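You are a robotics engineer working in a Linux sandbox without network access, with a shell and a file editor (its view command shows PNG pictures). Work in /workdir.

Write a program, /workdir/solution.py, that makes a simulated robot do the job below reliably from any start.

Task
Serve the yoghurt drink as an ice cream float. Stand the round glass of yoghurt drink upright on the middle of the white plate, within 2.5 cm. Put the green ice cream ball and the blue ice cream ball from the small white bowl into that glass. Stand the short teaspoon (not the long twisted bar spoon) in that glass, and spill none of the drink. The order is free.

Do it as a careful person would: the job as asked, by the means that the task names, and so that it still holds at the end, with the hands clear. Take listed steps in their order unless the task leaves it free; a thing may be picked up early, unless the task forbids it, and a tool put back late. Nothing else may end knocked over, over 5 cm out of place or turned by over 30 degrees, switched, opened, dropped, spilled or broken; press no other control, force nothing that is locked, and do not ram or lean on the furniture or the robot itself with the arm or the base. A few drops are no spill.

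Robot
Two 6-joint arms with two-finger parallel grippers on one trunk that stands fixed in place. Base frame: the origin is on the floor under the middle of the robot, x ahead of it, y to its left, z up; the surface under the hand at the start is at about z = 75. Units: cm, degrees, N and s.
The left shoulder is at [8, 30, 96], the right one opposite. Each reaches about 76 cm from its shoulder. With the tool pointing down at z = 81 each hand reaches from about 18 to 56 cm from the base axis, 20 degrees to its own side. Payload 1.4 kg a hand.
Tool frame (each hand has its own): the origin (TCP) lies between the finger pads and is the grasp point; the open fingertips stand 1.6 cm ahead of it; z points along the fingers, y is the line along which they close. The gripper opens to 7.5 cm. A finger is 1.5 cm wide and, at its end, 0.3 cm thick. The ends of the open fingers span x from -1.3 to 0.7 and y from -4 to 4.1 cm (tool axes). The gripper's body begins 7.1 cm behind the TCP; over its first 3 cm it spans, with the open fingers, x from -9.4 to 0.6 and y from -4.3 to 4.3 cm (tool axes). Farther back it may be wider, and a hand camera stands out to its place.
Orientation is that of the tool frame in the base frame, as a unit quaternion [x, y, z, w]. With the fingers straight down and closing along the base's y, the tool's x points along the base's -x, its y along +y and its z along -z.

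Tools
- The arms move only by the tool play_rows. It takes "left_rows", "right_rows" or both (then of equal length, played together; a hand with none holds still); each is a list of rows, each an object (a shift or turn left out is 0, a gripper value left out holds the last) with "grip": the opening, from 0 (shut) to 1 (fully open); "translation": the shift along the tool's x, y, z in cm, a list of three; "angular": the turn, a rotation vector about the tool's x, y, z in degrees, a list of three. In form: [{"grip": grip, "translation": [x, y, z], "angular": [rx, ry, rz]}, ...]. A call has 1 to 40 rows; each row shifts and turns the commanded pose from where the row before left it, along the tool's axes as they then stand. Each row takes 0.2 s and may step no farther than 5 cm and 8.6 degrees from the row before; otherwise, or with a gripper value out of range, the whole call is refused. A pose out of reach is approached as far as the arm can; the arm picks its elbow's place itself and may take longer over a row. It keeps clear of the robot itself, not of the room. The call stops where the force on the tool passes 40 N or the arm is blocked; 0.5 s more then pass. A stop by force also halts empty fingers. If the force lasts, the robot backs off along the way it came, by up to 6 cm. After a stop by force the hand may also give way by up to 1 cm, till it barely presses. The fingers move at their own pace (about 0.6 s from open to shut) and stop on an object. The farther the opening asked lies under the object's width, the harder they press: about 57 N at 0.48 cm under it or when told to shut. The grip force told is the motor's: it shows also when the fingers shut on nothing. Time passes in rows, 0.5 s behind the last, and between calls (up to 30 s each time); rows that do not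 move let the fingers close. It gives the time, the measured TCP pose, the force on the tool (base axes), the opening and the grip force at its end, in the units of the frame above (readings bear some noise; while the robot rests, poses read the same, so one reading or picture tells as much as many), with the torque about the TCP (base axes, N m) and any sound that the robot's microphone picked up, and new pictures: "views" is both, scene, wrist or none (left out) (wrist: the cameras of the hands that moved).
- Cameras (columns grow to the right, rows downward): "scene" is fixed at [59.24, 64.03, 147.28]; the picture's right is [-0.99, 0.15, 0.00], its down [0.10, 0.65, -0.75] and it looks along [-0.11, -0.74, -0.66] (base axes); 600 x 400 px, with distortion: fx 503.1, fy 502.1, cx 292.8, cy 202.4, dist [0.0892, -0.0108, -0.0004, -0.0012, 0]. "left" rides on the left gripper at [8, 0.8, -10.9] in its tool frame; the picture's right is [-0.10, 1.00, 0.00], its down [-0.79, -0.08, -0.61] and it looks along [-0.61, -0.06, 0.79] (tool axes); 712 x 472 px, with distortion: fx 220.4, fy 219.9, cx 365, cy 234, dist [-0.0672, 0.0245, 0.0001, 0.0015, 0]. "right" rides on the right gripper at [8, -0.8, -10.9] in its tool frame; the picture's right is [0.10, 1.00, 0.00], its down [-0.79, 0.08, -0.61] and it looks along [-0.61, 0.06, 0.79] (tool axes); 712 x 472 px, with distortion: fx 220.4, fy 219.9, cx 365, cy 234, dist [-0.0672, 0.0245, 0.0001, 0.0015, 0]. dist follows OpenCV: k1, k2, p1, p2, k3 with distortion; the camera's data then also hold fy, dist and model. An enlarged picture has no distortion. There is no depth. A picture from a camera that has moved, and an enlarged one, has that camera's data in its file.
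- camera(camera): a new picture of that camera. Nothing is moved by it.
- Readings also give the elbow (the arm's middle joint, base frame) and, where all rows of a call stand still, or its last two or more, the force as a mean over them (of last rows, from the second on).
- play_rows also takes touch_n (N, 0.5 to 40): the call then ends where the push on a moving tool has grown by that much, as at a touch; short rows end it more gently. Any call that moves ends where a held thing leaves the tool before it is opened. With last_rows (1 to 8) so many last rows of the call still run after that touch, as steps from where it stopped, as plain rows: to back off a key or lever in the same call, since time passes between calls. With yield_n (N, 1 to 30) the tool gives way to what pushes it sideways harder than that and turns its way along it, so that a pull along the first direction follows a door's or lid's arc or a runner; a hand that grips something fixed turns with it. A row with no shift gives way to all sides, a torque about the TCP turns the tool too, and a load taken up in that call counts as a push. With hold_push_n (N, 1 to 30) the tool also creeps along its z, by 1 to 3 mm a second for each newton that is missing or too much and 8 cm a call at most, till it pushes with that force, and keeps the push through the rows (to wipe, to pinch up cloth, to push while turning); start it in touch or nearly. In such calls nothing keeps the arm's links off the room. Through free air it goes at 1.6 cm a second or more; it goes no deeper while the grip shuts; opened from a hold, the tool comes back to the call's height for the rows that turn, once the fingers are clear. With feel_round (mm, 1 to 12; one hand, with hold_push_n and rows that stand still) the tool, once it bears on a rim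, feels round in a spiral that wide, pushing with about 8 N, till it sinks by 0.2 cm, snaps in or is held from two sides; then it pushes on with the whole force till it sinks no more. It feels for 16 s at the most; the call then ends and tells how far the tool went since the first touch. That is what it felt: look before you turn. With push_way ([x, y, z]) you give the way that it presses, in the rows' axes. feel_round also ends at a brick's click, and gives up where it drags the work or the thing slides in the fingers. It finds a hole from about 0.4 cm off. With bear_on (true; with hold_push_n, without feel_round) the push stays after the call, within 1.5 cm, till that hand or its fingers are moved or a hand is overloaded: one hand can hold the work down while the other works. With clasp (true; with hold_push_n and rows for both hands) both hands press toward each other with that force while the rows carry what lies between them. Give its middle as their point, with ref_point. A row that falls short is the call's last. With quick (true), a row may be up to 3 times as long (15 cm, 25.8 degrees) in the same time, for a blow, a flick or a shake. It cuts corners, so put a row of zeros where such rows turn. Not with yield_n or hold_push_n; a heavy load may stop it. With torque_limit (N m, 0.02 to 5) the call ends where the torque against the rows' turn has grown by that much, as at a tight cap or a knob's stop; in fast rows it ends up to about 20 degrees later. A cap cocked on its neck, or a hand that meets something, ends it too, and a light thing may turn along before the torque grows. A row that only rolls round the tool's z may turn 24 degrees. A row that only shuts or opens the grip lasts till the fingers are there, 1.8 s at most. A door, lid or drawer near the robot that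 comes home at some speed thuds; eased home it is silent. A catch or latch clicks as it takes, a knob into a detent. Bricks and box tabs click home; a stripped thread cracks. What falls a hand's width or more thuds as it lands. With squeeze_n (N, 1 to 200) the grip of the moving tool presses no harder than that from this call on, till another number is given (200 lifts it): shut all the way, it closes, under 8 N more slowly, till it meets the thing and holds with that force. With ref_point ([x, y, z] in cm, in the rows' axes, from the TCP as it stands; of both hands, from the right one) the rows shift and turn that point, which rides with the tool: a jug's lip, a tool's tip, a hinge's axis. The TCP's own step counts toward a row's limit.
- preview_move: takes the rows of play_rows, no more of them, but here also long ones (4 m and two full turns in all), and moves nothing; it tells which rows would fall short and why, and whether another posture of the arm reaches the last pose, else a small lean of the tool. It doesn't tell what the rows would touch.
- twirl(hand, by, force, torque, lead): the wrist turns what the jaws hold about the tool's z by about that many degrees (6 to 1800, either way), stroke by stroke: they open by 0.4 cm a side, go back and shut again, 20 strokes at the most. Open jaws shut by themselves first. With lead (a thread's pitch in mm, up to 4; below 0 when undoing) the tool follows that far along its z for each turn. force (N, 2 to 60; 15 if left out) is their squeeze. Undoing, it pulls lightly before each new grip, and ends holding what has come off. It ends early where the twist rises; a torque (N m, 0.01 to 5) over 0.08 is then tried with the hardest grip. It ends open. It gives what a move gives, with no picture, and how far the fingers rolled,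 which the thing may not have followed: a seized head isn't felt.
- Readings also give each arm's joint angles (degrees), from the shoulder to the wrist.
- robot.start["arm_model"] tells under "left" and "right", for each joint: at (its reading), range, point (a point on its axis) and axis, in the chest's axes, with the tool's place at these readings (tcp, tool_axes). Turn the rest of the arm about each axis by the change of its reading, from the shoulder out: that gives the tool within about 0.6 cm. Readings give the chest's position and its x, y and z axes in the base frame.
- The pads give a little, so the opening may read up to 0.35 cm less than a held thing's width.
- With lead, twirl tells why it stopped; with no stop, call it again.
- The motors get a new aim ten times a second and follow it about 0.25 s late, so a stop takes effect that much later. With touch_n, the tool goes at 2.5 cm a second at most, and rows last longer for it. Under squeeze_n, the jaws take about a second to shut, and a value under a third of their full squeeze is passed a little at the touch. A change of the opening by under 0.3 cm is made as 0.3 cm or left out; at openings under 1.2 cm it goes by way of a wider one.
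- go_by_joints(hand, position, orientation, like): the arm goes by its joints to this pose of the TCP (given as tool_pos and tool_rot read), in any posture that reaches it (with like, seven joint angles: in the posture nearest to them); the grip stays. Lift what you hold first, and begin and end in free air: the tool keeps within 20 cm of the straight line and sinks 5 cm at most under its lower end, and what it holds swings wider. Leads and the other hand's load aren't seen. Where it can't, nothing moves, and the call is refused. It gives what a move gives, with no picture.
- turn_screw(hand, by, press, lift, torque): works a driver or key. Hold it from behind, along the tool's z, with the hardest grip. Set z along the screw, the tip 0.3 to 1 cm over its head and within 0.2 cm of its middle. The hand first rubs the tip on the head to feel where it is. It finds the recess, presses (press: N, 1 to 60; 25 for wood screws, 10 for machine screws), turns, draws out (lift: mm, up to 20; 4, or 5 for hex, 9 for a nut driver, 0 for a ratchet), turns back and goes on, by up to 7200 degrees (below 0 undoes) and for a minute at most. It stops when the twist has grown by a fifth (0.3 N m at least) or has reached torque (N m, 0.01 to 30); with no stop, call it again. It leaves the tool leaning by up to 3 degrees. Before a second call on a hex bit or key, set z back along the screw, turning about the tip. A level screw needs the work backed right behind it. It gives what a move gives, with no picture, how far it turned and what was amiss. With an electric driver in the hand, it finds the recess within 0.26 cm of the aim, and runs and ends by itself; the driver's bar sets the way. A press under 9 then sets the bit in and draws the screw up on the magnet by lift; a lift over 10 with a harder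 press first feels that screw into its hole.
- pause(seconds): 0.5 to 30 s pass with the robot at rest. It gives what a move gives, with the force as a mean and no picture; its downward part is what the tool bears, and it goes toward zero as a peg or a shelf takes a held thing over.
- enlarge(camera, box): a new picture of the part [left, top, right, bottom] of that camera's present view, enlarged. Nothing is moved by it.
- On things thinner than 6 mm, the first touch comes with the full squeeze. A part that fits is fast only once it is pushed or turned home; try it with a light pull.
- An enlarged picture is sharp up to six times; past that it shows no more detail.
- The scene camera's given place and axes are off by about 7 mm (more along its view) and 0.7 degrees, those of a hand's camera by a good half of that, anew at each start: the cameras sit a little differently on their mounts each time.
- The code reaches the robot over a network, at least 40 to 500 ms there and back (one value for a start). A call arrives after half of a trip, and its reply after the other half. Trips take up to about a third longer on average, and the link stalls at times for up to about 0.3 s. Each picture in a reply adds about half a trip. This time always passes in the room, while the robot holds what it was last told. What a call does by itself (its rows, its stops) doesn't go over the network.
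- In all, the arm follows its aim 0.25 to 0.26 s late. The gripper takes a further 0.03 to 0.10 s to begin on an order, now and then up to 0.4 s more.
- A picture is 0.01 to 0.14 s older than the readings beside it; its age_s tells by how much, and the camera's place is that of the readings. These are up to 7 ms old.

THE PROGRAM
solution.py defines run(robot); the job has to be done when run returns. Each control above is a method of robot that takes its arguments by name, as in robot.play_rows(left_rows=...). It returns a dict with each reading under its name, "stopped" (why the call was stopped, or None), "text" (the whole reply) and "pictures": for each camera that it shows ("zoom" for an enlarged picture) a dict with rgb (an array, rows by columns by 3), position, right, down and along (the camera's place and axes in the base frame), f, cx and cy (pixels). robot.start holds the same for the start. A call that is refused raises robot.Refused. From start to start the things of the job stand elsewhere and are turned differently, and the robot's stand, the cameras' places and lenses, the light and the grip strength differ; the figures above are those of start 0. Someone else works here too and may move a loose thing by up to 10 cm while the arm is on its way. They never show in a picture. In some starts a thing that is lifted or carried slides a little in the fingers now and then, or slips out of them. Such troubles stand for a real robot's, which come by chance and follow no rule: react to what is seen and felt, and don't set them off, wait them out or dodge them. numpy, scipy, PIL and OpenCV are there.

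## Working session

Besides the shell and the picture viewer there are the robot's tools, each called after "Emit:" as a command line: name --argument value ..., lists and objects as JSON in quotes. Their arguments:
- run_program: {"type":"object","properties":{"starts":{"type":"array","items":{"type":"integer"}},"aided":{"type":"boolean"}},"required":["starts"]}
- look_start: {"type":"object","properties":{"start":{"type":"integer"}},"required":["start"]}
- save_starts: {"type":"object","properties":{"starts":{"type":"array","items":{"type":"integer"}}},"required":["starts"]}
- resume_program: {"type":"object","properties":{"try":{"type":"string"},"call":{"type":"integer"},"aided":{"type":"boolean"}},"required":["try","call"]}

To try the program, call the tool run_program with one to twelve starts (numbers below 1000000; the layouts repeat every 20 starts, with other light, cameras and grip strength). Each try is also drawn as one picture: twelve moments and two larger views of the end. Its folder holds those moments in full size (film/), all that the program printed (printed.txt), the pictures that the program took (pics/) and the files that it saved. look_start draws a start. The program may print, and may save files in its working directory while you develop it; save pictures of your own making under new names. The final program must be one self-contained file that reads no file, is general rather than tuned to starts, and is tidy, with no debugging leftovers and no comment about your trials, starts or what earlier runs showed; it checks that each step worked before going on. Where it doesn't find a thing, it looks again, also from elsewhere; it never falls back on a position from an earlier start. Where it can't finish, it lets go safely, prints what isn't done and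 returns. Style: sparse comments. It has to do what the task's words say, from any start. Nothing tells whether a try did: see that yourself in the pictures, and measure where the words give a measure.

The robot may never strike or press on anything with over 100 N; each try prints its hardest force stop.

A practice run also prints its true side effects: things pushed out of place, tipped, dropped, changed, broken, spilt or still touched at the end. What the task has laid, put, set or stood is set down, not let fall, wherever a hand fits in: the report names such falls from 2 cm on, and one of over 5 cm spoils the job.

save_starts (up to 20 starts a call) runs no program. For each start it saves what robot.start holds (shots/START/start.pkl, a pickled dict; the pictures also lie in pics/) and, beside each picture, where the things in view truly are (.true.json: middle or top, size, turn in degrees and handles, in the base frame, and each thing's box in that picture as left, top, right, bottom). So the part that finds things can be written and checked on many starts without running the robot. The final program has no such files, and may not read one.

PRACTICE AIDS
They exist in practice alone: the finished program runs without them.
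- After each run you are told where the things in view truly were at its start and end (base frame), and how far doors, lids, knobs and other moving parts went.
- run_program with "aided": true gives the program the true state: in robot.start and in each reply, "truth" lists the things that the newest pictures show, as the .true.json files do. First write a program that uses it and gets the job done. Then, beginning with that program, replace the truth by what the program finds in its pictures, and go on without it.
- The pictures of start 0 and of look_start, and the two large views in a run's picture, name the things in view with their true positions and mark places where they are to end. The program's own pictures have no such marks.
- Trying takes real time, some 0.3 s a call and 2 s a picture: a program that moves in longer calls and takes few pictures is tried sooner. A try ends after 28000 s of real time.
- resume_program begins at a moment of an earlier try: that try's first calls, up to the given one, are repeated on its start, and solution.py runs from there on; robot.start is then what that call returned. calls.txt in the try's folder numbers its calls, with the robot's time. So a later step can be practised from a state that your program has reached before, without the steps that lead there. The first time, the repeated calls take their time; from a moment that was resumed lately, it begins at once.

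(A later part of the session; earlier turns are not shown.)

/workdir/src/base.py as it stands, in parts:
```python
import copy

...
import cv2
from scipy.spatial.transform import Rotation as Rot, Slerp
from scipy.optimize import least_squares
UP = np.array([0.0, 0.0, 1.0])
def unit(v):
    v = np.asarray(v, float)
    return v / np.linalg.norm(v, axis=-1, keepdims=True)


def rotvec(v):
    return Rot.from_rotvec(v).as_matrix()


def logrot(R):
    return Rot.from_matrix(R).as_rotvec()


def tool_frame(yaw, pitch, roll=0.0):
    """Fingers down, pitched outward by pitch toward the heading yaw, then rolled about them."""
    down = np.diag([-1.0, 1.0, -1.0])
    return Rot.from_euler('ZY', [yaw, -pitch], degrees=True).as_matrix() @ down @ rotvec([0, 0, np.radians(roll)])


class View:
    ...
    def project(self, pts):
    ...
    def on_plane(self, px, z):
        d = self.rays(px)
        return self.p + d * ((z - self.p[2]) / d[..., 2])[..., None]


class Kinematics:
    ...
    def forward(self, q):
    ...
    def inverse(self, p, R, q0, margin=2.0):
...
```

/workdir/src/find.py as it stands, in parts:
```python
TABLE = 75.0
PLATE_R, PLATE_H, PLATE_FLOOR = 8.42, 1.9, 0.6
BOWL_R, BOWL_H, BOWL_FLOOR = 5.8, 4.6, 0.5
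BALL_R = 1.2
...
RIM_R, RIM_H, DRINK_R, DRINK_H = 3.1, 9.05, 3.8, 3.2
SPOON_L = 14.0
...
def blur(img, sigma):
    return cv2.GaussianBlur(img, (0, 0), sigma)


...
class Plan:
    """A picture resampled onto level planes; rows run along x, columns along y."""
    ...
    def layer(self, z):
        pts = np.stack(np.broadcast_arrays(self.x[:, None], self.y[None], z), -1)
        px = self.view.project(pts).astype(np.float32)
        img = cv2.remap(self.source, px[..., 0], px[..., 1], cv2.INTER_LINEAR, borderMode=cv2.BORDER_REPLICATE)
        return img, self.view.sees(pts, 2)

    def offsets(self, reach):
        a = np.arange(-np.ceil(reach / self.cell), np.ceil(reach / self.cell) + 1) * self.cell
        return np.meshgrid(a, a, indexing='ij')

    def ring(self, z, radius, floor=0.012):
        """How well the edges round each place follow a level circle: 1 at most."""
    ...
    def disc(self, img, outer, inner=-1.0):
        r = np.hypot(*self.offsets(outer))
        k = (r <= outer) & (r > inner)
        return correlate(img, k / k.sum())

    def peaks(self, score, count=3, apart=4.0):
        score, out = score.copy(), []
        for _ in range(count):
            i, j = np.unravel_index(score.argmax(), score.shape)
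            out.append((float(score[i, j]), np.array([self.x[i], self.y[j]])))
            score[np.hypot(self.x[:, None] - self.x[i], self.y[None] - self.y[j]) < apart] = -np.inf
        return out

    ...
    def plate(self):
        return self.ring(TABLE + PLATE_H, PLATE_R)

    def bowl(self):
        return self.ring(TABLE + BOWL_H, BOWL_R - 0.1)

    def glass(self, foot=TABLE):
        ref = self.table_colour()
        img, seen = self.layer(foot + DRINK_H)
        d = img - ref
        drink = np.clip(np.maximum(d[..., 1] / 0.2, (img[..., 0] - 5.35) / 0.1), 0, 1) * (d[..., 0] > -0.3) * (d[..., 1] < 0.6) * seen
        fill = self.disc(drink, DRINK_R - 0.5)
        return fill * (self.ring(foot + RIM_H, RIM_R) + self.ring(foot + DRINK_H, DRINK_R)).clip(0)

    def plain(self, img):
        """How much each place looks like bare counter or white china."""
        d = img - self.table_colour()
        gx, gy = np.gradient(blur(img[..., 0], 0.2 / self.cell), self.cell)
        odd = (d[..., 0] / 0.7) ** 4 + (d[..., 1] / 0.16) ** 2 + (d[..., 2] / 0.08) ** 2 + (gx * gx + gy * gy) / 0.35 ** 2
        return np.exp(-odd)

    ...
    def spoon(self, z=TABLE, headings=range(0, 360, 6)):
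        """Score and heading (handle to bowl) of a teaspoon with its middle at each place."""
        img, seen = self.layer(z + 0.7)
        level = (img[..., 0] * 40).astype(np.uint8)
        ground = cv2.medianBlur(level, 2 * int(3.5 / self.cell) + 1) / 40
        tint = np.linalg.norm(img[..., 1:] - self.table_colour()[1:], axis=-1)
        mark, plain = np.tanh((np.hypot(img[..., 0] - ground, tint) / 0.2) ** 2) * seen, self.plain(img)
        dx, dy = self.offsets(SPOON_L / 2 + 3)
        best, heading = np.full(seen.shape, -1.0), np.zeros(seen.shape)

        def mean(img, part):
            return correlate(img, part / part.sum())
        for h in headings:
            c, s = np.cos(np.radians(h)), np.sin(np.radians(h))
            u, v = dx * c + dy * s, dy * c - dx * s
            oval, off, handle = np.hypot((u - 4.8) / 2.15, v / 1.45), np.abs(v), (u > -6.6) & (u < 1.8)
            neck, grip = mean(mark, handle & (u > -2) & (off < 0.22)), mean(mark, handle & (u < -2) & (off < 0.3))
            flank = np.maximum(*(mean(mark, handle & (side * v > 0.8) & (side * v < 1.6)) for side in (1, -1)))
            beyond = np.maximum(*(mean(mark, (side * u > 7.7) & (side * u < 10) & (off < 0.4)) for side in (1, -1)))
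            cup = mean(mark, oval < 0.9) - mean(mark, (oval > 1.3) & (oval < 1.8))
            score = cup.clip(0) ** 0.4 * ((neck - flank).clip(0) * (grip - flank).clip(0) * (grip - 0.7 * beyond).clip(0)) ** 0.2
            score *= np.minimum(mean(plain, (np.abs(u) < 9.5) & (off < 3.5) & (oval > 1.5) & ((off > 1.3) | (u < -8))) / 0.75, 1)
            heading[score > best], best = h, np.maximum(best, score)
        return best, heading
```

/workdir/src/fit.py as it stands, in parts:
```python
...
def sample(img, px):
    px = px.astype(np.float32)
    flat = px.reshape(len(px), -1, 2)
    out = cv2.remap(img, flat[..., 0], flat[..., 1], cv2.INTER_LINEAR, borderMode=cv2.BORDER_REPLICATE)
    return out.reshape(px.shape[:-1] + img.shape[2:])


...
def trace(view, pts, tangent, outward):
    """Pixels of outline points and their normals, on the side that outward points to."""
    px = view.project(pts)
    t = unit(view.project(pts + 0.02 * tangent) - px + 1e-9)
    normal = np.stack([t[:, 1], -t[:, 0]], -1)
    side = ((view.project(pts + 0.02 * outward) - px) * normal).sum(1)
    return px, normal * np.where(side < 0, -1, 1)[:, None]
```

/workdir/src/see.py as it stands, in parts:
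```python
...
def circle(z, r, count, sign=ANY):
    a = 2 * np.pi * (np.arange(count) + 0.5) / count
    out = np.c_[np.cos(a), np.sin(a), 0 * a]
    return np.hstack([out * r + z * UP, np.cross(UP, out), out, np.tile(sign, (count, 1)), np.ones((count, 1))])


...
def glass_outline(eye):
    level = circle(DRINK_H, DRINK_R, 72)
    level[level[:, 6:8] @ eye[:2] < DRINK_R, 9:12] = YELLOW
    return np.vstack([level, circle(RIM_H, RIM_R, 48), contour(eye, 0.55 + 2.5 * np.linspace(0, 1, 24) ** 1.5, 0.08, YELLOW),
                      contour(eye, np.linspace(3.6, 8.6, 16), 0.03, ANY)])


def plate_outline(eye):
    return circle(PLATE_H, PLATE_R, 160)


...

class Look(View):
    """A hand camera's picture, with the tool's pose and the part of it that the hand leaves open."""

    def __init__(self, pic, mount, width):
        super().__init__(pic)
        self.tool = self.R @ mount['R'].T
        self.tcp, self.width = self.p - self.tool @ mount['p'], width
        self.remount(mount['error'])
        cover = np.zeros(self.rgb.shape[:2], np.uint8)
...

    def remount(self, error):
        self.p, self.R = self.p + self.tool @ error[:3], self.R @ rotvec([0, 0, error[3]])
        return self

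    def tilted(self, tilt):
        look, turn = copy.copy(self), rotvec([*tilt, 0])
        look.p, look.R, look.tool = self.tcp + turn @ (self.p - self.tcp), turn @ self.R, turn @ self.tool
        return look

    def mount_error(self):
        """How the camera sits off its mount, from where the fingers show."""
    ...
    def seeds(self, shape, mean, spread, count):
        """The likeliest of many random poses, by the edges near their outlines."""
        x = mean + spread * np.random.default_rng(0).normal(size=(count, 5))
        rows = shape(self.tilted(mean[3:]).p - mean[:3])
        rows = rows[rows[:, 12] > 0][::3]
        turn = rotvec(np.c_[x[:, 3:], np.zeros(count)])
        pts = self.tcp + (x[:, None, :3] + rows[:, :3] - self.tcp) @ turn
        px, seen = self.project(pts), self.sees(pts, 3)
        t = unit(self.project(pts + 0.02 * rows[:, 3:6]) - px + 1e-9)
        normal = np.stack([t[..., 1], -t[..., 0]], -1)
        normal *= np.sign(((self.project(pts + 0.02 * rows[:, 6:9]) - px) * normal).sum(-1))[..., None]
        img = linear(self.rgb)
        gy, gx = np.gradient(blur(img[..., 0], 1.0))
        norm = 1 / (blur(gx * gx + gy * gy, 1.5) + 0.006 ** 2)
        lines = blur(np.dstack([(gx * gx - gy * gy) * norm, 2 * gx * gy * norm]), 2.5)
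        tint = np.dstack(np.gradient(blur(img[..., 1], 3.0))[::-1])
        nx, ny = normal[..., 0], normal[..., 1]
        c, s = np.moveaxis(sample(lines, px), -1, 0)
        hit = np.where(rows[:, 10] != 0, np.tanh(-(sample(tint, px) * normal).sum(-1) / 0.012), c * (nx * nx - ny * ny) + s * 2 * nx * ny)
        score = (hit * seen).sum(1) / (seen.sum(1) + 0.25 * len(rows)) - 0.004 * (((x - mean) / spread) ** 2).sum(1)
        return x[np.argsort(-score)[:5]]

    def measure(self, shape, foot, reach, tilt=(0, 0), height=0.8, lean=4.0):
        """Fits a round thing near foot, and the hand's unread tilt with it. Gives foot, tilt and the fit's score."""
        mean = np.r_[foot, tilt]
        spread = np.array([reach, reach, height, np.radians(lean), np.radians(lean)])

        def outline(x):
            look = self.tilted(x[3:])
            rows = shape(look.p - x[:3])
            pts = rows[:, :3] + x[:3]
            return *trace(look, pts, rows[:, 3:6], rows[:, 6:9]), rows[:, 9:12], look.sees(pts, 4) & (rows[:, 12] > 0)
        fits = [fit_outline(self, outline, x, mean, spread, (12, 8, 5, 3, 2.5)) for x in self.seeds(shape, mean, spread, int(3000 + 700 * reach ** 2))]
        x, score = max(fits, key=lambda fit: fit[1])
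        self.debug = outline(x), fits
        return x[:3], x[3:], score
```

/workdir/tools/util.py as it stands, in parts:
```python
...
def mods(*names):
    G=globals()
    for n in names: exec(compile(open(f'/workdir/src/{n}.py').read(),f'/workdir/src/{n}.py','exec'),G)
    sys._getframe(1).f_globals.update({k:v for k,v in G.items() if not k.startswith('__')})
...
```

```bash
cd /workdir && python3 - <<'EOF'
s=open('src/see.py').read()
s=s.replace("circle(RIM_H, RIM_R, 48),","circle(RIM_H, RIM_R - 0.15, 32), circle(RIM_H, RIM_R + 0.15, 40),\n                     ")
s=s.replace("""    return circle(PLATE_H, PLATE_R, 160)
""","""    return np.vstack([circle(PLATE_H, PLATE_R, 200), circle(PLATE_H - 0.6, PLATE_R - 0.9, 60)])
""")
s=s.replace("""class Look(View):""","""def ball_outline(colour):
    def outline(eye):
        rows = circle(0, BALL_R, 60, (0, -1, -1.5) if colour == 'green' else (0, 1.5, 0))
        facing = Rot.align_vectors([unit(eye)], [UP])[0].as_matrix()
        rows[:, :9] = (rows[:, :9].reshape(-1, 3, 3) @ facing.T).reshape(-1, 9)
        return rows
    return outline


class Look(View):""")
s=s.replace("""        tint = np.dstack(np.gradient(blur(img[..., 1], 3.0))[::-1])
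""","""        down, across = (sample(g, px) for g in np.gradient(blur(img, 3.0), axis=(0, 1)))
""")
s=s.replace("""        hit = np.where(rows[:, 10] != 0, np.tanh(-(sample(tint, px) * normal).sum(-1) / 0.012), c * (nx * nx - ny * ny) + s * 2 * nx * ny)
""","""        step = ((across * nx[..., None] + down * ny[..., None]) * rows[:, 9:12]).sum(-1)
        hit = np.where(rows[:, 9:12].any(axis=1), np.tanh(step / 0.018), c * (nx * nx - ny * ny) + s * 2 * nx * ny)
""")
s=s.replace("        self.debug = outline(x), fits\n","        self.debug = outline(x), fits  #D\n")
s=s.replace("""    def remount(self, error):""","""    def hiding(self, pts):
        look = copy.copy(self)
        cover = cv2.fillConvexPoly(np.zeros(self.open.shape, np.uint8), cv2.convexHull(self.project(pts).clip(-2000, 2000).astype(np.int32)), 1)
        look.open = self.open & (cover == 0)
        return look

    def remount(self, error):""")
open('src/see.py','w').write(s)
s=open('src/fit.py').read()
s=s.replace("""    px = px.astype(np.float32)
    flat = px.reshape(len(px), -1, 2)
    out = cv2.remap(img, flat[..., 0], flat[..., 1], cv2.INTER_LINEAR, borderMode=cv2.BORDER_REPLICATE)
    return out.reshape(px.shape[:-1] + img.shape[2:])
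""","""    px = px.astype(np.float32)
    return np.vstack([cv2.remap(img, px[i:i + 30000], None, cv2.INTER_LINEAR, borderMode=cv2.BORDER_REPLICATE) for i in range(0, len(px), 30000)])
""")
open('src/fit.py','w').write(s)
s=open('src/find.py').read()
s=s.replace("""        dx, dy = self.offsets(SPOON_L / 2 + 3)
""","""        for score, centre in self.peaks(self.plate(), 1):
            if score > 0.6:
                mark *= np.where(np.abs(np.hypot(self.x[:, None] - centre[0], self.y - centre[1]) - PLATE_R) < 1.0, 0.5, 1)
        dx, dy = self.offsets(SPOON_L / 2 + 3)
""")
s=s.replace("""        return self.ring(TABLE + BOWL_H, BOWL_R - 0.1)
""","""        img, _ = self.layer(TABLE + BOWL_H)
        return self.ring(TABLE + BOWL_H, BOWL_R - 0.1) * np.minimum(self.disc(self.plain(img), BOWL_R - 0.8) / 0.3, 1)
""")
open('src/find.py','w').write(s)
EOF
cat > src/arm.py <<'EOF'


FOLDED = np.array([0, 5, 88, 80, 90, 0.0])
OPEN = 7.5


class Trouble(Exception):
    """An attempt did not work out; the step may be tried again."""


def heading(v):
    return np.degrees(np.arctan2(v[1], v[0]))


def flat(v):
    return np.array([v[0], v[1], 0.0])


def eased(count):
    s = np.arange(1, count + 1) / count
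    return 0.5 * s + 0.25 * (1 - np.cos(np.pi * s))


class Arm:
    """aim is the commanded pose; p and R are the pose as read, which trails it."""

    def __init__(self, robot, side):
        start = robot.start
        self.robot, self.side, self.outward = robot, side, 1 if side == 'left' else -1
        self.kin = Kinematics(start['arm_model'][side], start['chest position'], start['chest axes'])
        self.base, self.parked = self.kin.point[0], False
        self.read(start)
        self.aim, self.aim_R = self.p, self.R
        view = View(start['pictures'][side])
        self.mount = {'p': self.R.T @ (view.p - self.p), 'R': self.R.T @ view.R, 'error': np.zeros(4), 'score': 0.0}
        self.calibrate(start['pictures'][side])

    def read(self, reply):
        self.p = np.array(reply[self.side + '_tool_pos'], float)
        self.R = Rot.from_quat(reply[self.side + '_tool_rot']).as_matrix()
        self.q = np.array(reply[self.side + '_joint angles'], float)[self.kin.live]
        self.width = reply[self.side + '_gripper_width']

    def calibrate(self, pic):
        error, score = Look(pic, dict(self.mount, error=np.zeros(4)), self.width).mount_error()
        if score > max(self.mount['score'], 0.4):
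            self.mount.update(error=error, score=score)

    def look(self):
        pic = self.robot.camera(camera=self.side)['pictures'][self.side]
        if self.width > OPEN - 0.1 and self.mount['score'] < 0.85:
            self.calibrate(pic)
        return Look(pic, self.mount, self.width)

    def play(self, poses, grip=None, **options):
        rows, p, R = [], self.aim, self.aim_R
        for p1, R1 in poses:
            rows.append({'translation': (R.T @ (p1 - p)).tolist(), 'angular': np.degrees(logrot(R.T @ R1)).tolist()})
            p, R = p1, R1
        if grip is not None:
            rows[0]['grip'] = min(grip / OPEN, 1.0)
        self.parked = False
        for i in range(0, len(rows), 40):
            reply = self.robot.play_rows(**{self.side + '_rows': rows[i:i + 40]}, **options)
            self.read(reply)
            log_move(self, reply, p, R, len(rows))  #D
            if reply['stopped']:
                self.aim, self.aim_R = self.p, self.R
                raise Trouble(f'the {self.side} arm stopped: {reply["stopped"]}')
        self.aim, self.aim_R = (self.p, self.R) if 'out of reach' in reply['text'] else (p, R)

    def grip(self, width, wait=0, **options):
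        self.play([(self.aim, self.aim_R)] * (1 + wait), grip=width, **options)

    def shift(self, by, R=None, step=1.5, turn=4.0, **options):
        w = np.zeros(3) if R is None else logrot(self.aim_R.T @ R)
        count = max(1, int(np.ceil(max(np.linalg.norm(by) / step, np.degrees(np.linalg.norm(w)) / turn))))
        self.play([(self.aim + np.asarray(by) * s, self.aim_R @ rotvec(w * s)) for s in eased(count)], **options)

    def reach(self, p, step=1.5, within=0.15, slack=1.7):
        """Goes straight till the reading is at p, without winding the command up by more than slack."""
        self.shift(p - self.p, step=step)
        for _ in range(3):
            if np.linalg.norm(p - self.p) < within or np.linalg.norm(self.aim + p - 2 * self.p) > slack:
                break
            self.shift(p - self.p, step=step)

    def lower(self, xy, lowest, step=0.4):
        """Goes down over xy till the hand no longer follows (True) or is at lowest."""
        stalls, moving = 0, False
        for _ in range(int((self.p[2] - lowest) / step) + 8):
            before = self.p[2]
            self.shift(np.r_[np.clip(0.6 * (xy[:2] - self.p[:2]), -0.4, 0.4), -step], step=0.3)
            followed = before - self.p[2] > 0.4 * step
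            moving, stalls = moving or followed, 0 if followed else stalls + 1
            if stalls >= (2 if moving else 5):
                return True
            if self.p[2] < lowest:
                break
        return False

    def solve(self, p, R):
        """Joint angles for a pose, or None."""
        seeds = [np.array([heading(p - 20 * R[:, 2] - self.base), 30, 90, 20, 90, roll]) for roll in (-80, 0, 80)]
        seed = max(seeds, key=lambda q: np.trace(self.kin.forward(q)[1].T @ R))
        q, miss = self.kin.inverse(p, R, seed, margin=4.0)
        return q if miss < 0.1 else None

    def joints(self):
        return self.kin.inverse(self.aim, self.aim_R, self.q, margin=0.0)[0]

    def path(self, q0, q1, arch, step):
        def poses(shares):
            return [self.kin.forward(q0 + (q1 - q0) * s - np.array([0, arch, 0, 0, 0, 0]) * np.sin(np.pi * s) ** 0.7)[:2] for s in shares]
        fine = poses(np.linspace(0, 1, 25).clip(0, 0.9999))
        size = max(max(np.linalg.norm(a[0] - b[0]) / step, np.degrees(np.linalg.norm(logrot(a[1].T @ b[1]))) / 5.2) for a, b in zip(fine, fine[1:]))
        return poses(eased(int(24 * size) + 1).clip(0, 1 - 1e-9))

    def swing(self, q, body, step=3.0, **options):
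        """Goes by the joints, arching the way till body (tool-frame points) stays above the things on the counter."""
        if self.parked:
            self.fold(q[0])
        for arch in (0, 5, 10, 15, 20):
            poses = self.path(self.joints(), q, arch, step)
            heights = [(p + body @ R.T)[:, 2].min() for p, R in poses]
            if min(heights) >= min(TABLE + 12, heights[0] - 0.3, heights[-1] - 0.3):
                break
        self.play(poses, **options)

    def fold(self, turn=None):
        q = self.joints()
        folded = np.r_[q[0], FOLDED[1:]]
        if np.abs(q - folded).max() > 12:
            self.parked = False
            self.swing(folded, hand_points(self.width))
        if turn is not None and abs(turn - q[0]) > 2:
            self.play(self.path(self.joints(), np.r_[turn, FOLDED[1:]], 0, 3.0))
        self.parked = False

    def park(self):
        if not self.parked:
            self.fold(50 * self.outward)
            self.parked = True
EOF
cat > src/room.py <<'EOF'


PLATFORM = np.array([[-30, -43, 0], [16, 43, 84]])
CLUTTER_H = 12.0
PROFILES = {
    'plate': np.array([[0, PLATE_FLOOR], [4.3, PLATE_FLOOR], [PLATE_R - 0.2, PLATE_H], [PLATE_R, PLATE_H]]),
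    'bowl': np.array([[0, BOWL_FLOOR], [3.3, BOWL_FLOOR], [4.5, 2.2], [BOWL_R - 0.3, BOWL_H], [BOWL_R, BOWL_H]]),
    'glass': np.array([[0, DRINK_H], [2.9, DRINK_H], [2.95, 9.2], [3.3, 9.2], [4.1, 4.0]]),
    'ball': np.array([[0, BALL_R], [0.6, 1.05], [1.05, 0.6], [BALL_R, 0]])}


def box_points(x, y, z):
    return np.stack(np.meshgrid(x, y, z), -1).reshape(-1, 3)


def hand_points(width):
    """Points on the fingers, the gripper's body, the camera and the wrist, in the tool frame."""
    depth = np.array([0, 0.4, 0.8, 1.3, 1.8, 2.3, 2.9, 3.5, 4.2, 5, 6, 7.7])
    thick = np.interp(depth, [0, 2.7, 7.7], [0.25, 0.7, 2.6])
    fingers = [np.c_[0.65 - part * (1.25 + 0.85 * depth), side * (width / 2 + thick), 1.6 - depth] for part in (0, 0.5, 1) for side in (1, -1)]
    return np.vstack(fingers + [box_points(np.linspace(-9.4, 0.6, 5), np.linspace(-4.4, 4.4, 5), [-7.1, -10]),
                                box_points([-8, -1], [-3.5, 3.5], [-14, -19, -24, -28]),
                                box_points([7, 8.7, 10.4], [-2.2, 0, 2.2], [-10.2, -13.4]), box_points([1, 4], [-1.5, 1.5], [-13, -16])])


def glass_points():
    return np.vstack([circle(z, r, 16)[:, :3] for z, r in ((0, 2.9), (0.8, 3.7), (3, 4.15), (6, 3.8), (9.3, 3.4))])


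def spoon_points(centre, way):
    side = np.cross(UP, way)
    return np.vstack([centre + np.linspace(-7, 7, 12)[:, None] * way, centre + 4.8 * way + 1.45 * side, centre + 4.8 * way - 1.45 * side])


def distance_table(profile):
    r, z = np.meshgrid(np.arange(0, 25, 0.05), np.arange(-5, 25, 0.05), indexing='ij')
    inside = z < np.interp(r, *profile.T, right=-9)
    return 0.05 * (distance_transform_edt(~inside) - distance_transform_edt(inside))


class Room:
    """Where things were last seen, and how far points are from them."""

    def __init__(self):
        self.at = {}
        self.tables = {kind: distance_table(profile) for kind, profile in PROFILES.items()}
        self.clutter = None

    def ground(self, p):
        tops = [self.at[n][2] + np.interp(np.linalg.norm(flat(p - self.at[n])), *PROFILES[n].T, right=-9) for n in ('plate', 'bowl') if n in self.at]
        return max(tops + [TABLE])

    def gap(self, pts, name):
        d, table = pts - self.at[name], self.tables[name if name in PROFILES else 'ball']
        i, j = np.hypot(d[..., 0], d[..., 1]) / 0.05, (d[..., 2] + 5) / 0.05
        return table[i.clip(0, table.shape[0] - 1).astype(int), j.clip(0, table.shape[1] - 1).astype(int)].min(-1)

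    def clearance(self, pts, skip=()):
        """The least distance of each set of points from the robot's platform and the things."""
        gaps = [np.linalg.norm(pts - pts.clip(*PLATFORM), axis=-1).min(-1) - 0.5]
        gaps += [self.gap(pts, name) for name in self.at if name not in skip]
        if self.clutter is not None and 'clutter' not in skip:
            plan, distance = self.clutter
            i, j = (((pts[..., k] - a[0]) / plan.cell).clip(0, len(a) - 1).astype(int) for k, a in enumerate((plan.x, plan.y)))
            gaps.append(np.maximum(distance[i, j], pts[..., 2] - TABLE - CLUTTER_H).min(-1))
        return np.min(gaps, axis=0)

    def map_clutter(self, look, centre):
        """Takes whatever is neither bare counter nor known, and is wider than cutlery, for a tall thing."""
        plan = Plan(look, (centre[0] - 20, centre[0] + 20), (centre[1] - 20, centre[1] + 20), 0.25)
        img, seen = plan.layer(TABLE)
        busy = (plan.plain(img) < 0.4) & seen & (plan.x[:, None] > PLATFORM[1, 0] + 3)
        for name, radius, height in (('plate', PLATE_R, PLATE_H), ('bowl', BOWL_R, BOWL_H), ('glass', 4, 9.2)):
            for z in np.linspace(0, height, 4) if name in self.at else ():
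                spot, scale = look.on_plane(look.project(self.at[name] + z * UP), TABLE), (look.p[2] - TABLE) / max(look.p[2] - TABLE - z, 3)
                busy &= np.hypot(plan.x[:, None] - spot[0], plan.y - spot[1]) > radius * scale + 2.5
        busy = cv2.morphologyEx(busy.astype(np.uint8), cv2.MORPH_CLOSE, np.ones((5, 5), np.uint8))
        busy = cv2.morphologyEx(busy, cv2.MORPH_OPEN, cv2.getStructuringElement(cv2.MORPH_ELLIPSE, (19, 19)), borderValue=0)
        self.clutter = (plan, distance_transform_edt(busy == 0) * plan.cell) if busy.any() else None
EOF
sed -i 's/^from scipy.spatial.transform import Rotation as Rot, Slerp/from scipy.ndimage import distance_transform_edt\nfrom scipy.spatial.transform import Rotation as Rot/; /^from scipy.optimize import least_squares/d' src/base.py
cat > /tmp/t7.py <<'EOF'
import sys; sys.path.insert(0,'/workdir/tools')
from util import *
mods('find','fit','see','arm','room')
r=Room(); r.at['glass']=np.array([40.,0,75.6])
B=np.array([-0.2,0,0.9]); H=hand_points(2.9)
for pitch in (10,15,20,25,30,35):
    R=tool_frame(0,pitch); out=[]
    for depth in (1,1.5,2,2.5,3):
        best=max((r.gap(np.array([40+dx,0,84.8-depth])+(H-B)@R.T,'glass'),dx) for dx in np.arange(-1.5,1.5,0.1))
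        out.append('%.2f@%.1f'%best)
    print(pitch,out)
EOF
python3 /tmp/t7.py
```

```text
10 ['0.60@-0.2', '0.45@-0.2', '0.25@-0.3', '0.15@-0.1', '-0.05@0.1']
15 ['0.63@0.0', '0.50@-0.1', '0.29@-0.1', '0.10@0.1', '-0.10@0.3']
20 ['0.60@0.2', '0.43@0.2', '0.32@0.3', '0.10@0.3', '-0.05@0.1']
25 ['0.60@0.3', '0.42@0.5', '0.21@0.6', '0.10@0.5', '-0.05@0.3']
30 ['0.60@0.5', '0.45@0.6', '0.20@0.8', '0.10@0.7', '-0.05@0.5']
35 ['0.50@0.8', '0.34@0.9', '0.20@1.0', '0.05@0.7', '-0.05@0.6']
```

```bash
cd /workdir && cat > src/job.py <<'EOF'


SHAPES = {'plate': plate_outline, 'bowl': bowl_outline, 'glass': glass_outline}
SURE = {'plate': 0.4, 'bowl': 0.4, 'glass': 0.45, 'spoon': 0.5}
GLASS_GRIP_H = 7.25
BALL_IN_HAND, BALL_OPENING = np.array([-0.2, 0, 0.9]), 3.9
SPOON_GRIP, SPOON_OPENING, TIP_CORNER = 3.3, 3.2, np.array([-0.6, 0, 1.6])


class Job:
    def __init__(self, robot):
        self.robot, self.room = robot, Room()
        self.arms = [Arm(robot, 'right'), Arm(robot, 'left')]
        self.scene_error = np.zeros(3)

    def take(self, arm):
        for other in self.arms:
            if other is not arm:
                other.park()
        return arm

    def travel(self, arm, p, R, load=None, **options):
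        q = arm.solve(p, R)
        if q is None:
            raise Trouble('a place is out of reach')
        body = hand_points(arm.width)
        self.take(arm).swing(q, body if load is None else np.vstack([body, load]), **options)

    # Finding things

    def scene(self):
        return View(self.robot.camera(camera='scene')['pictures']['scene'])

    def overviews(self):
        """The counter from the fixed camera, then from the hands, turned several ways."""
        for arm in self.arms:
            arm.park()
        yield self.scene()
        for turn in (-35, 0, -65):
            for arm in self.arms:
                self.take(arm).fold(turn * arm.outward)
                yield arm.look()

    def guesses(self, name):
        for view in self.overviews():
            by_hand = isinstance(view, Look)
            plan = Plan(view, cell=0.3 if by_hand and name != 'spoon' else 0.2)
            score = plan.spoon()[0] if name == 'spoon' else getattr(plan, name)()
            for value, xy in plan.peaks(score, 2, 6.0):
                log('guess', name, round(value, 2), xy, rel(name, xy))  #D
                if value > (0.3 if by_hand else 0.45):
                    yield np.r_[xy, TABLE] - (0 if by_hand else self.scene_error)

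    def vantage(self, target, distance, arms=None):
        """An arm and a steep pose from which its camera shows target."""
        for pitch in (12, 22, 32, 42, 52):
            for arm in sorted(arms or self.arms, key=lambda a: np.linalg.norm(target - a.base) + (8 if a.parked else 0)):
                for turn in (0, 25, -25, 50, -50):
                    R = tool_frame(heading(target - arm.base) + turn, pitch)
                    p = target - distance * R[:, 2]
                    p[2] = max(p[2], TABLE + 14)
                    if self.room.clearance(p + hand_points(OPEN) @ R.T) > 2.5 and arm.solve(p, R) is not None:
                        return arm, p, R
        raise Trouble('no view of a place')

    def look_at(self, target, distance=15, arms=None):
        arm, p, R = self.vantage(target, distance, arms)
        self.travel(arm, p, R, grip=OPEN)
        return arm, arm.look()

    def measure(self, look, name, reaches, tilt=(0, 0), near=None):
        """Updates where a round thing is. Gives the look with its tilt mended, or None."""
        for reach in reaches:
            foot, found, score = look.measure(SHAPES[name], self.room.at[name] if near is None else near, reach, tilt)
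            log_fit(look, name, foot, found, score)  #D
            if score > SURE[name] and -2.5 < foot[2] - TABLE < 3.5:
                self.room.at[name] = foot
                return look.tilted(found)
        return None

    def find(self, name, arms=None):
        """Brings a hand's camera over a round thing and measures it."""
        known = [self.room.at.pop(name)] if name in self.room.at else []
        for guess in itertools.chain(known, self.guesses(name)):
            try:
                arm, look = self.look_at(guess + (0.6 * UP if name == 'glass' else 0), 17 if name != 'bowl' else 15, arms)
            except Trouble:
                continue
            look = self.measure(look, name, (2.0, 5.0), near=guess)
            if look:
                return arm, look
        raise Trouble(f'the {name} was not found')

    def survey(self):
        for arm in self.arms:
            arm.park()
        plan = Plan(self.scene())
        for name in SHAPES:
            value, xy = plan.peaks(getattr(plan, name)(), 1)[0]
            log('survey', name, round(value, 2), xy, rel(name, xy))  #D
            if value > 0.5:
                self.room.at[name] = np.r_[xy, TABLE]
        seen = self.room.at.get('plate')
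        self.find('plate')
        if seen is not None and np.linalg.norm(seen - self.room.at['plate']) < 6:
            self.scene_error = flat(seen - self.room.at['plate'])
            for name in set(self.room.at) - {'plate'}:
                self.room.at[name] = self.room.at[name] - self.scene_error

    # The glass

    def glass_grasp(self, foot):
        """The arm and the steepest side grasp that reach the glass, and the plate with it."""
        for pitch in range(45, 80, 3):
            for arm in sorted(self.arms, key=lambda a: np.linalg.norm(foot - a.base)):
                for turn in (0, 15, -15, 30, -30):
                    R = tool_frame(heading(foot - arm.base) + turn, pitch)
                    p = foot + (GLASS_GRIP_H + 0.65 / np.sin(np.radians(pitch))) * UP
                    hand = hand_points(OPEN) @ R.T
                    way = np.array([p - back * R[:, 2] + hand for back in (0, 4, 8)])
                    if self.room.clearance(way, ('glass', 'plate')).min() > 1.5 and all(
                            arm.solve(p + 2.0 * unit(flat(R[:, 2])) + rise * UP, R) is not None for rise in (-1, 6)):
                        return arm, R, p - foot
        raise Trouble('the glass is out of reach')

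    def grasp_glass(self):
        if 'glass' not in self.room.at:
            self.find('glass')
        arm, R, grip = self.glass_grasp(self.room.at['glass'])
        self.travel(arm, self.room.at['glass'] + grip - 12 * R[:, 2] + 2 * UP, R, grip=OPEN)
        before = self.room.at['glass']
        for back, reaches in ((6.5, (2.0, 5.0)), (3.0, (1.0, 4.0)), (0.0, (0.7, 3.0))):
            look = self.measure(arm.look(), 'glass', reaches)
            if not look or (back < 6 and np.linalg.norm(self.room.at['glass'] - before) > 2.5):
                if not look:
                    del self.room.at['glass']
                arm.shift(7 * UP - 3 * unit(flat(R[:, 2])))
                raise Trouble('the glass is not where it was')
            before = self.room.at['glass']
            arm.reach(before + grip - back * R[:, 2], step=1.5 if back else 0.6)
        if self.measure(arm.look(), 'glass', (0.5,)):
            miss = self.room.at['glass'] + grip - arm.p
            if np.linalg.norm(miss) > 0.3:
                arm.reach(arm.p + miss.clip(-1, 1), step=0.5)
        arm.grip(0, wait=3, squeeze_n=35)
        if not 6.0 < arm.width < 7.3:
            self.release_glass(arm)
            raise Trouble('the glass was missed')
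        self.measure(arm.look(), 'glass', (0.5,))
        return arm

    def release_glass(self, arm):
        arm.grip(OPEN, wait=1)
        arm.shift(2.5 * UP - 1.0 * unit(flat(arm.R[:, 2])), step=0.6)
        arm.shift(5 * UP - 3.0 * unit(flat(arm.R[:, 2])))

    def carry(self, arm, p, R, step):
        """Brings the laden hand to a pose as read, in stages, since its sag changes on the way."""
        p0, R0 = arm.p, arm.R
        count = int(np.linalg.norm(p - p0) / 10) + 1
        for s in np.arange(1, count + 1) / count:
            turn = R0 @ rotvec(s * logrot(R0.T @ R)) @ arm.R.T
            arm.shift(p0 + s * (p - p0) - arm.p, turn @ arm.aim_R, step=step, turn=2.0)

    def glass_route(self, arm, level, hang):
        """The turn and the height with which the held glass gets to the plate most freely."""
        goal, best = self.room.at['plate'] + PLATE_FLOOR * UP, []
        body = np.vstack([hand_points(arm.width) @ level.T, hang + glass_points()])
        for turn in heading(goal - arm.base) - heading(level[:, 2]) + np.array([0, -10, 10, -20, 20, -30, 30, -45, 45, -60, 60]):
            Z = rotvec(np.radians(turn) * UP)
            end = goal - Z @ hang
            if all(arm.solve(end + rise * UP, Z @ level) is not None for rise in (-1, 5)):
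                gap = self.room.clearance(end + body @ Z.T, ('glass', 'plate'))
                best.append((min(gap, 3.5) - 0.02 * len(best), turn))
        if not best:
            raise Trouble('the plate is out of reach')
        turn = max(best)[1]
        start, end = arm.p, goal - rotvec(np.radians(turn) * UP) @ hang
        for rise in np.arange(2.6, 12, 0.8):
            way = [flat(start + s * (end - start)) + (end[2] + rise) * UP + body @ rotvec(np.radians(s * turn) * UP).T for s in np.linspace(0, 1, 25)]
            if self.room.clearance(np.array(way), ('glass', 'plate')).min() > min(1.5, max(best)[0]):
                break
        return rotvec(np.radians(turn) * UP), end[2] + rise

    def place_glass(self):
        arm = self.grasp_glass()
        level, hang = arm.R, self.room.at['glass'] - arm.p
        Z, height = self.glass_route(arm, level, hang)
        log('route', arm.side, 'pitch', round(np.degrees(np.arccos(-level[2, 2]))), 'hang', hang, 'turn', round(np.degrees(logrot(Z)[2])), 'height', round(height, 1))  #D
        try:
            spot = flat(arm.p) - 0.5 * unit(flat(level[:, 2])) + height * UP
            for _ in range(7):
                if arm.p[2] < height - 0.4:
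                    self.carry(arm, arm.p + (spot - arm.p).clip(-1, [1, 1, 2.5]), level, 0.5)
            for attempt in range(4):
                spot = flat(self.room.at['plate'] - Z @ hang) + height * UP
                if attempt and np.linalg.norm(flat(spot - arm.p)) < 1.2:
                    break
                self.carry(arm, spot, Z @ level, 1.2)
                look = arm.look().hiding(arm.p + Z @ hang + glass_points() * [1.1, 1.1, 1.1] - 0.5 * UP)
                if not self.measure(look, 'plate', (1.5, 5.0)):
                    self.refind_plate()
            goal = self.room.at['plate'] + PLATE_FLOOR * UP - Z @ hang
            self.carry(arm, flat(goal) + arm.p[2] * UP, Z @ level, 0.5)
            touched = arm.lower(goal, goal[2] - 1.5)
            log('set down', touched, arm.p - goal)  #D
        finally:
            self.room.at['glass'] = flat(arm.p + hang) + TABLE * UP
        self.release_glass(arm)

    def refind_plate(self):
        plan = Plan(self.scene())
        value, xy = plan.peaks(plan.plate(), 1)[0]
        if value > 0.35:
            self.room.at['plate'] = np.r_[xy, self.room.at['plate'][2]] - self.scene_error

    def glass_is_placed(self):
        if 'glass' not in self.room.at or np.linalg.norm(flat(self.room.at['glass'] - self.room.at['plate'])) > 12:
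            return False
        arm, look = self.find('glass')
        foot = self.room.at['glass']
        if not self.measure(look.hiding(foot + glass_points()), 'plate', (1.5, 5.0)):
            self.find('plate')
        log('off the middle', self.room.at['glass'] - self.room.at['plate'])  #D
        return np.linalg.norm(flat(self.room.at['glass'] - self.room.at['plate'])) < 1.6

    # The balls

    def spot_ball(self, look, colour, near, reach):
        """Measures a ball near a place, in a look whose tilt is known."""
        plan = Plan(look, (near[0] - reach - 4, near[0] + reach + 4), (near[1] - reach - 4, near[1] + reach + 4), 0.1)
        value, xy = plan.peaks(plan.ball(colour, near[2]) * (np.hypot(plan.x[:, None] - near[0], plan.y - near[1]) < reach), 1)[0]
        centre, _, score = look.measure(ball_outline(colour), np.r_[xy, near[2]], 0.3, height=0.1, lean=0.01)
        log_fit(look, colour, centre, (0, 0), score, value)  #D
        self.room.at.pop(colour, None)
        if value > 0.15 and score > 0.4:
            self.room.at[colour] = centre
        return colour in self.room.at

    def spot_balls_in_bowl(self, look):
        for colour in ('green', 'blue'):
            self.spot_ball(look, colour, self.room.at['bowl'] + (BOWL_FLOOR + BALL_R) * UP, 4.0)

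    def ball_grasp(self, colour):
        ball, hand = self.room.at[colour], hand_points(BALL_OPENING) - BALL_IN_HAND
        choices = []
        for arm in self.arms:
            frames = [(pitch, turn, roll) for pitch in (0, 10, 20, 30, 40) for turn in (range(-180, 180, 30) if pitch else [0])
                      for roll in range(-180, 180, 15) if np.sin(np.radians(pitch)) * abs(np.sin(np.radians(roll))) < 0.35]
            Rs = np.array([tool_frame(heading(ball - arm.base) + turn, pitch, roll) for pitch, turn, roll in frames])
            pts = ball + hand @ Rs.transpose(0, 2, 1)
            tips = np.linalg.norm(hand, axis=1) < 3.0
            gap = np.minimum(self.room.clearance(pts[:, ~tips], (colour, 'glass', 'clutter')), self.room.clearance(pts[:, tips] + 0.7 * UP, (colour, 'glass', 'clutter')))
            wide = self.room.clearance(pts, set(self.room.at) - {'glass'})
            for R, a, b, (pitch, turn, roll) in zip(Rs, gap, wide, frames):
                awkward = abs((turn - roll + 180) % 360 - 180) / 400 + abs(R[2, 1]) * 0.7 + pitch * (1 - np.cos(np.radians(turn))) / 150
                choices.append((min(a, 0.9) + min(b - 2.5, 0) - awkward - 0.3 * arm.parked, len(choices), arm, R))
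        for value, _, arm, R in sorted(choices, reverse=True)[:600]:
            if all(arm.solve(ball - R @ BALL_IN_HAND + rise * UP, R) is not None for rise in (0, 11)):
                log('ball grasp', arm.side, round(value, 2), 'z', R[:, 2], 'x', R[:, 0])  #D
                return arm, R
        raise Trouble(f'the {colour} ball is out of reach')

    def pick_ball(self, colour):
        arm, look = self.find('bowl')
        self.spot_balls_in_bowl(look)
        if colour not in self.room.at:
            raise Trouble(f'the {colour} ball is not in the bowl')
        arm, R = self.ball_grasp(colour)
        self.travel(arm, self.room.at[colour] - R @ BALL_IN_HAND + 10 * UP, R, grip=BALL_OPENING)
        for rise, reaches in ((3.2, (1.5, 5.0)), (0.0, (0.8,))):
            before = self.room.at[colour]
            look = self.measure(arm.look(), 'bowl', reaches)
            if look:
                self.spot_balls_in_bowl(look)
            if not look or np.linalg.norm(self.room.at.get(colour, 0) - before) > (3.0 if rise else 1.2):
                arm.shift((TABLE + 13 - arm.p[2]) * UP)
                raise Trouble(f'the {colour} ball is not where it was')
            arm.reach(self.room.at[colour] - look.tool @ BALL_IN_HAND + rise * UP, step=1.2 if rise else 0.5, slack=1.4)
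        arm.look()  #D
        arm.grip(0, wait=6, squeeze_n=4)
        arm.look()  #D
        del self.room.at[colour]
        arm.shift((TABLE + 13 - arm.p[2]) * UP, step=1.0)
        if not 1.7 < arm.width < 2.9:
            raise Trouble(f'the {colour} ball was missed')
        return arm

    def drop_ball(self, arm, colour):
        top = self.room.at['glass'] + 9.2 * UP
        for pitch in (17, 24, 31, 38, 45):
            R = tool_frame(heading(top - arm.base), pitch)
            spot = unit(flat(R[:, 2])) * (pitch - 15) * 0.035 - R @ BALL_IN_HAND
            if all(arm.solve(top + spot + R[:, 2] * 2 + rise * UP, R) is not None for rise in (0, 7)):
                break
        self.travel(arm, top + spot + 5 * UP, R, step=1.5)
        for rise, reaches in ((1.8, (2.0, 5.0)), (-1.6, (0.7,))):
            if not self.measure(arm.look(), 'glass', reaches):
                raise Trouble('the glass is not where it was')
            arm.reach(self.room.at['glass'] + spot + (9.2 + rise) * UP, step=0.7, slack=1.4)
        arm.look()  #D
        log_truth(colour)  #D
        if arm.width < 1.7:
            raise Trouble(f'the {colour} ball slipped out')
        arm.grip(arm.width + 0.6, wait=3)
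        arm.shift(7 * UP, step=0.8)
        arm.look()  #D
        log_truth(colour)  #D

    # The spoon

    def spot_spoon(self, look, near, reach, headings=range(0, 360, 6)):
        plan = Plan(look, (near[0] - reach - 11, near[0] + reach + 11), (near[1] - reach - 11, near[1] + reach + 11), 0.125)
        score, headings = plan.spoon(near[2], headings)
        score[np.hypot(plan.x[:, None] - near[0], plan.y - near[1]) > reach] = 0
        i, j = np.unravel_index(score.argmax(), score.shape)
        log_spoon(look, np.array([plan.x[i], plan.y[j], near[2]]), headings[i, j], score[i, j])  #D
        if score[i, j] < SURE['spoon']:
            return None
        return np.array([plan.x[i], plan.y[j], near[2]]), rotvec(np.radians(headings[i, j]) * UP)[:, 0]

    def find_spoon(self):
        for guess in self.guesses('spoon'):
            try:
                arm, look = self.look_at(guess, 16)
            except Trouble:
                continue
            spoon = self.spot_spoon(look, guess, 12)
            if spoon:
                self.room.map_clutter(look, spoon[0])
                return spoon
        raise Trouble('the teaspoon was not found')

    def spoon_grasp(self, arm, spot, way, slant):
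        """The pose with the finger ends on spot and the tool's x toward way, if the hand fits there."""
        c, s = np.cos(np.radians(slant)), np.sin(np.radians(slant))
        x, z = c * way + s * UP, s * way - c * UP
        R = np.c_[x, np.cross(z, x), z]
        p, hand = spot - R @ TIP_CORNER, hand_points(SPOON_OPENING)
        if self.room.clearance(p + hand[hand[:, 2] < -2] @ R.T) > 1.8 and all(arm.solve(p + rise * UP, R) is not None for rise in (-1, 11)):
            return R

    def spoon_entry(self, arm, slant):
        """The hand's orientation with the held spoon standing in the glass."""
        foot, best = self.room.at['glass'], []
        for lean in (12, 18):
            for turn in (0, 15, -15, 30, -30, 45, -45, 60, -60):
                R = tool_frame(heading(foot - arm.base) + turn, 90 - slant - lean)
                p, back = foot + 11 * UP, -unit(flat(R[:, 2]))
                gap = self.room.clearance(p + hand_points(SPOON_OPENING) @ R.T, ('glass', 'clutter'))
                if gap > 1.8 and all(arm.solve(p + d, R) is not None for d in (-UP, 12 * UP, 12 * UP + 8 * back)):
                    best.append((min(gap, 4) - abs(turn) / 60 - lean / 10, len(best), R))
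        return max(best)[2] if best else None

    def spoon_plan(self, centre, way, slants=(25, 20, 15, 10, 5)):
        for slant in slants:
            for arm in sorted(self.arms, key=lambda a: a.parked):
                R = self.spoon_grasp(arm, centre - SPOON_GRIP * way, way, slant)
                entry = None if R is None else self.spoon_entry(arm, slant)
                if entry is not None:
                    return arm, R, entry
        return None

    def pick_spoon(self, arm, R, centre, way, along):
        """Takes the spoon at along from its middle. Gives its middle and its way in the tool frame."""
        self.travel(arm, centre + along * way - R @ TIP_CORNER + 10 * UP, R, grip=SPOON_OPENING)
        for rise, reach, turn in ((3.0, 4.0, 20), (1.2, 1.5, 8)):
            spoon = self.spot_spoon(arm.look(), centre, reach, heading(way) + np.linspace(-turn, turn, 17))
            if not spoon:
                arm.shift((TABLE + 13 - arm.p[2]) * UP)
                raise Trouble('the teaspoon is not where it was')
            Z = rotvec(np.radians(heading(spoon[1]) - heading(way)) * UP)
            (centre, way), R = spoon, Z @ R
            p = centre + along * way - R @ TIP_CORNER
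            arm.shift(p + rise * UP - arm.p, R, step=1.0)
        touched = arm.lower(p, p[2] - 2.0)
        log('spoon touch', touched, arm.p - p)  #D
        arm.look()  #D
        arm.grip(0, wait=4, squeeze_n=30)
        held = TIP_CORNER + R.T @ (-along * way + 0.7 * UP), R.T @ way
        arm.look()  #D
        arm.shift(10 * UP, step=1.0)
        if arm.width < 0.08:
            raise Trouble('the teaspoon was missed')
        return held

    def turn_spoon(self, centre, way):
        """Lays the spoon so that it can be taken with its bowl on the camera's side."""
        for arm in sorted(self.arms, key=lambda a: a.parked):
            for sense, slant in itertools.product((1, -1), (0, -12, 12, -24, 24)):
                R = self.spoon_grasp(arm, centre, sense * way, slant)
                moves = [(turn, np.array([x, y, 0])) for turn in range(-120, 121, 20) for x in (-8, -4, 0, 4, 8) for y in (-8, -4, 0, 4, 8)]
                for turn, by in sorted(moves, key=lambda m: abs(m[0]) / 15 + np.linalg.norm(m[1])) if R is not None else ():
                    Z = rotvec(np.radians(turn) * UP)
                    if (self.room.clearance(spoon_points(centre + by + 0.5 * UP, Z @ way)) > 3
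                            and self.spoon_grasp(arm, centre + by, sense * Z @ way, slant) is not None
                            and all(self.spoon_plan(centre + by, rotvec(0.15 * k * UP) @ Z @ way, (20,)) for k in (-1, 1))):
                        log('turn spoon', arm.side, sense, slant, turn, by)  #D
                        self.pick_spoon(arm, R, centre, way, 0.0)
                        p = centre + by - Z @ R @ TIP_CORNER
                        arm.shift(p + 6 * UP - arm.p, Z @ arm.aim_R, turn=5.0)
                        arm.shift(-3.5 * UP, step=1.0)
                        arm.lower(p, p[2] - 2.0)
                        arm.grip(SPOON_OPENING, wait=1)
                        arm.shift(13 * UP)
                        return
        raise Trouble('the teaspoon is out of reach')

    def stand_spoon(self):
        centre, way = self.find_spoon()
        plan = self.spoon_plan(centre, way)
        if plan is None:
            self.turn_spoon(centre, way)
            raise Trouble('the teaspoon had to be turned first')
        arm, R, entry = plan
        log('spoon plan', arm.side, 'z', R[:, 2], 'entry pitch', round(np.degrees(np.arccos(-entry[2, 2]))), 'heading', round(heading(entry[:, 2])))  #D
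        middle, axis = self.pick_spoon(arm, R, centre, way, -SPOON_GRIP)
        tip, back = middle + SPOON_L / 2 * axis, -unit(flat(entry[:, 2]))
        self.travel(arm, self.room.at['glass'] + 11.5 * UP + 8 * back - entry @ tip, entry, load=np.array([middle, tip]), step=2.0)
        for behind, reaches in ((4.0, (2.0, 5.0)), (0.3, (1.0,))):
            look = self.measure(arm.look(), 'glass', reaches)
            log_truth('spoon')  #D
            if not look:
                raise Trouble('the glass is not where it was')
            goal = self.room.at['glass'] + behind * back - look.tool @ tip
            arm.reach(goal + 11.0 * UP, step=1.0)
        arm.look()  #D
        log_truth('spoon')  #D
        arm.reach(goal + 5.0 * UP, step=0.6)
        touched = arm.lower(goal, goal[2] - 0.3)
        log('spoon in', touched, arm.p - goal)  #D
        arm.look()  #D
        log_truth('spoon')  #D
        arm.grip(2.5, wait=3)
        arm.shift(5 * back + 4 * UP, step=0.8)
        arm.look()  #D
        log_truth('spoon')  #D


def run(robot):
    robot = Spy(robot)  #D
    job = Job(robot)
    job.survey()
    for attempt in range(3):
        try:
            job.place_glass()
            if job.glass_is_placed():
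                break
        except Trouble as trouble:
            log('TROUBLE', trouble)
    for colour in ('green', 'blue'):
        for attempt in range(3):
            try:
                job.drop_ball(job.pick_ball(colour), colour)
                break
            except Trouble as trouble:
                log('TROUBLE', trouble)
    for attempt in range(3):
        try:
            job.stand_spoon()
            break
        except Trouble as trouble:
            log('TROUBLE', trouble)
    job.glass_is_placed()
    for arm in job.arms:
        arm.park()
    robot.done()  #D
EOF
cat > src/dev.py <<'EOF'


import time, pickle
np.set_printoptions(precision=2, suppress=True, linewidth=200)
TRUTH, SPY, FITS = {}, [], []
NAMES = {'plate': 'side plate', 'bowl': 'small bowl', 'glass': 'round glass', 'spoon': 'teaspoon', 'green': 'green ice cream ball', 'blue': 'blue ice cream ball'}
MOVES = open('moves.txt', 'w')


class Spy:
    def __init__(self, robot):
        self.robot, self.start, self.Refused, self.n, self.t, self.spent = robot, robot.start, robot.Refused, 0, 0, {}
        self.t0 = time.time()
        self.note(robot.start)
        SPY.append(self)

    def note(self, r):
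        for t in r.get('truth', []):
            TRUTH[t['name']] = t
        self.t = r.get('time', self.t)
        return r

    def __getattr__(self, name):
        def call(**kw):
            t0 = time.time()
            r = self.note(getattr(self.robot, name)(**kw))
            self.n += 1
            a = self.spent.setdefault(name, [0, 0]); a[0] += 1; a[1] += time.time() - t0
            return r
        return call

    def done(self):
        log('spent', {k: (v[0], round(v[1])) for k, v in self.spent.items()}, round(time.time() - self.t0))


def log(*a):
    line = f'[{SPY[0].n} {SPY[0].t:.0f}s] ' + ' '.join(str(x) for x in a)
    MOVES.write(line + '\n'); MOVES.flush()
    if a[0] in ('TROUBLE', 'spent'):
        print(line)


def rel(name, p):
    t = TRUTH.get(NAMES[name])
    if not t:
        return ''
    c = np.array(t['centre'], float)
    if name not in ('green', 'blue'):
        c[2] = t['foot_top_z'][0]
    return 'd=' + str(np.array(p) - c[:len(p)])


def log_truth(name):
    t = TRUTH.get(NAMES[name])
    if t:
        log('   TRUE', name, t['centre'], 'yaw', t['yaw'], 'tilt', t['tilt'], t['foot_top_z'])


def log_move(arm, r, p, R, n):
    extra = [l[:160] for l in r['text'].split('\n') if not l.startswith(('time', 'left_', 'right_', 'chest')) and 'allow a turn' not in l]
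    MOVES.write(f"    . {SPY[0].n} {arm.side[0]} n={n} p={arm.p} lag={arm.p - p} {np.degrees(logrot(arm.R @ R.T)).round(1)} F={r[arm.side + '_wrist_force']} w={arm.width} {r[arm.side + '_finger_force']} {r['stopped'] or ''} {extra or ''}\n")


def keep(look, **kw):
    FITS.append(dict(n=SPY[0].n, tcp=look.tcp, tool=look.tool, p=look.p, R=look.R, width=look.width, open=np.packbits(look.open), truth={k: TRUTH.get(v) for k, v in NAMES.items()}, **kw))
    pickle.dump(FITS, open('fits.pkl', 'wb'))


def log_fit(look, name, foot, tilt, score, value=None):
    log('fit', name, foot, 'tilt', np.degrees(tilt).round(1), 'score', round(score, 2), '' if value is None else round(value, 2), rel(name, foot), 'tcp', look.tcp)
    keep(look, name=name, foot=foot, tilt=tilt, score=score, px=look.debug[0][0][look.debug[0][3]])


def log_spoon(look, c, h, score):
    t = TRUTH.get('teaspoon')
    log('fit spoon', c, round(h), 'score', round(score, 2), rel('spoon', c), round((h - t['yaw'] + 180) % 360 - 180) if t else '', 'tcp', look.tcp)
    keep(look, name='spoon', foot=c, tilt=(0, 0), heading=h, score=score, px=look.project(spoon_points(c + 0.7 * UP, rotvec(np.radians(h) * UP)[:, 0])))
EOF
sed -i 's/^import copy$/import copy\nimport itertools/' src/base.py
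cat > build.sh <<'EOF'
#!/bin/bash
# build.sh [final]
cd /workdir/src
if [ "$1" = final ]; then cat base.py find.py fit.py see.py arm.py room.py job.py | grep -v '#D$' > ../solution.py
else cat base.py find.py fit.py see.py arm.py room.py dev.py job.py > ../solution.py; fi
python3 -m py_compile ../solution.py && wc -l ../solution.py
EOF
chmod +x build.sh; ./build.sh; python3 -m pyflakes solution.py 2>/dev/null | head
```

```text
1195 ../solution.py
```

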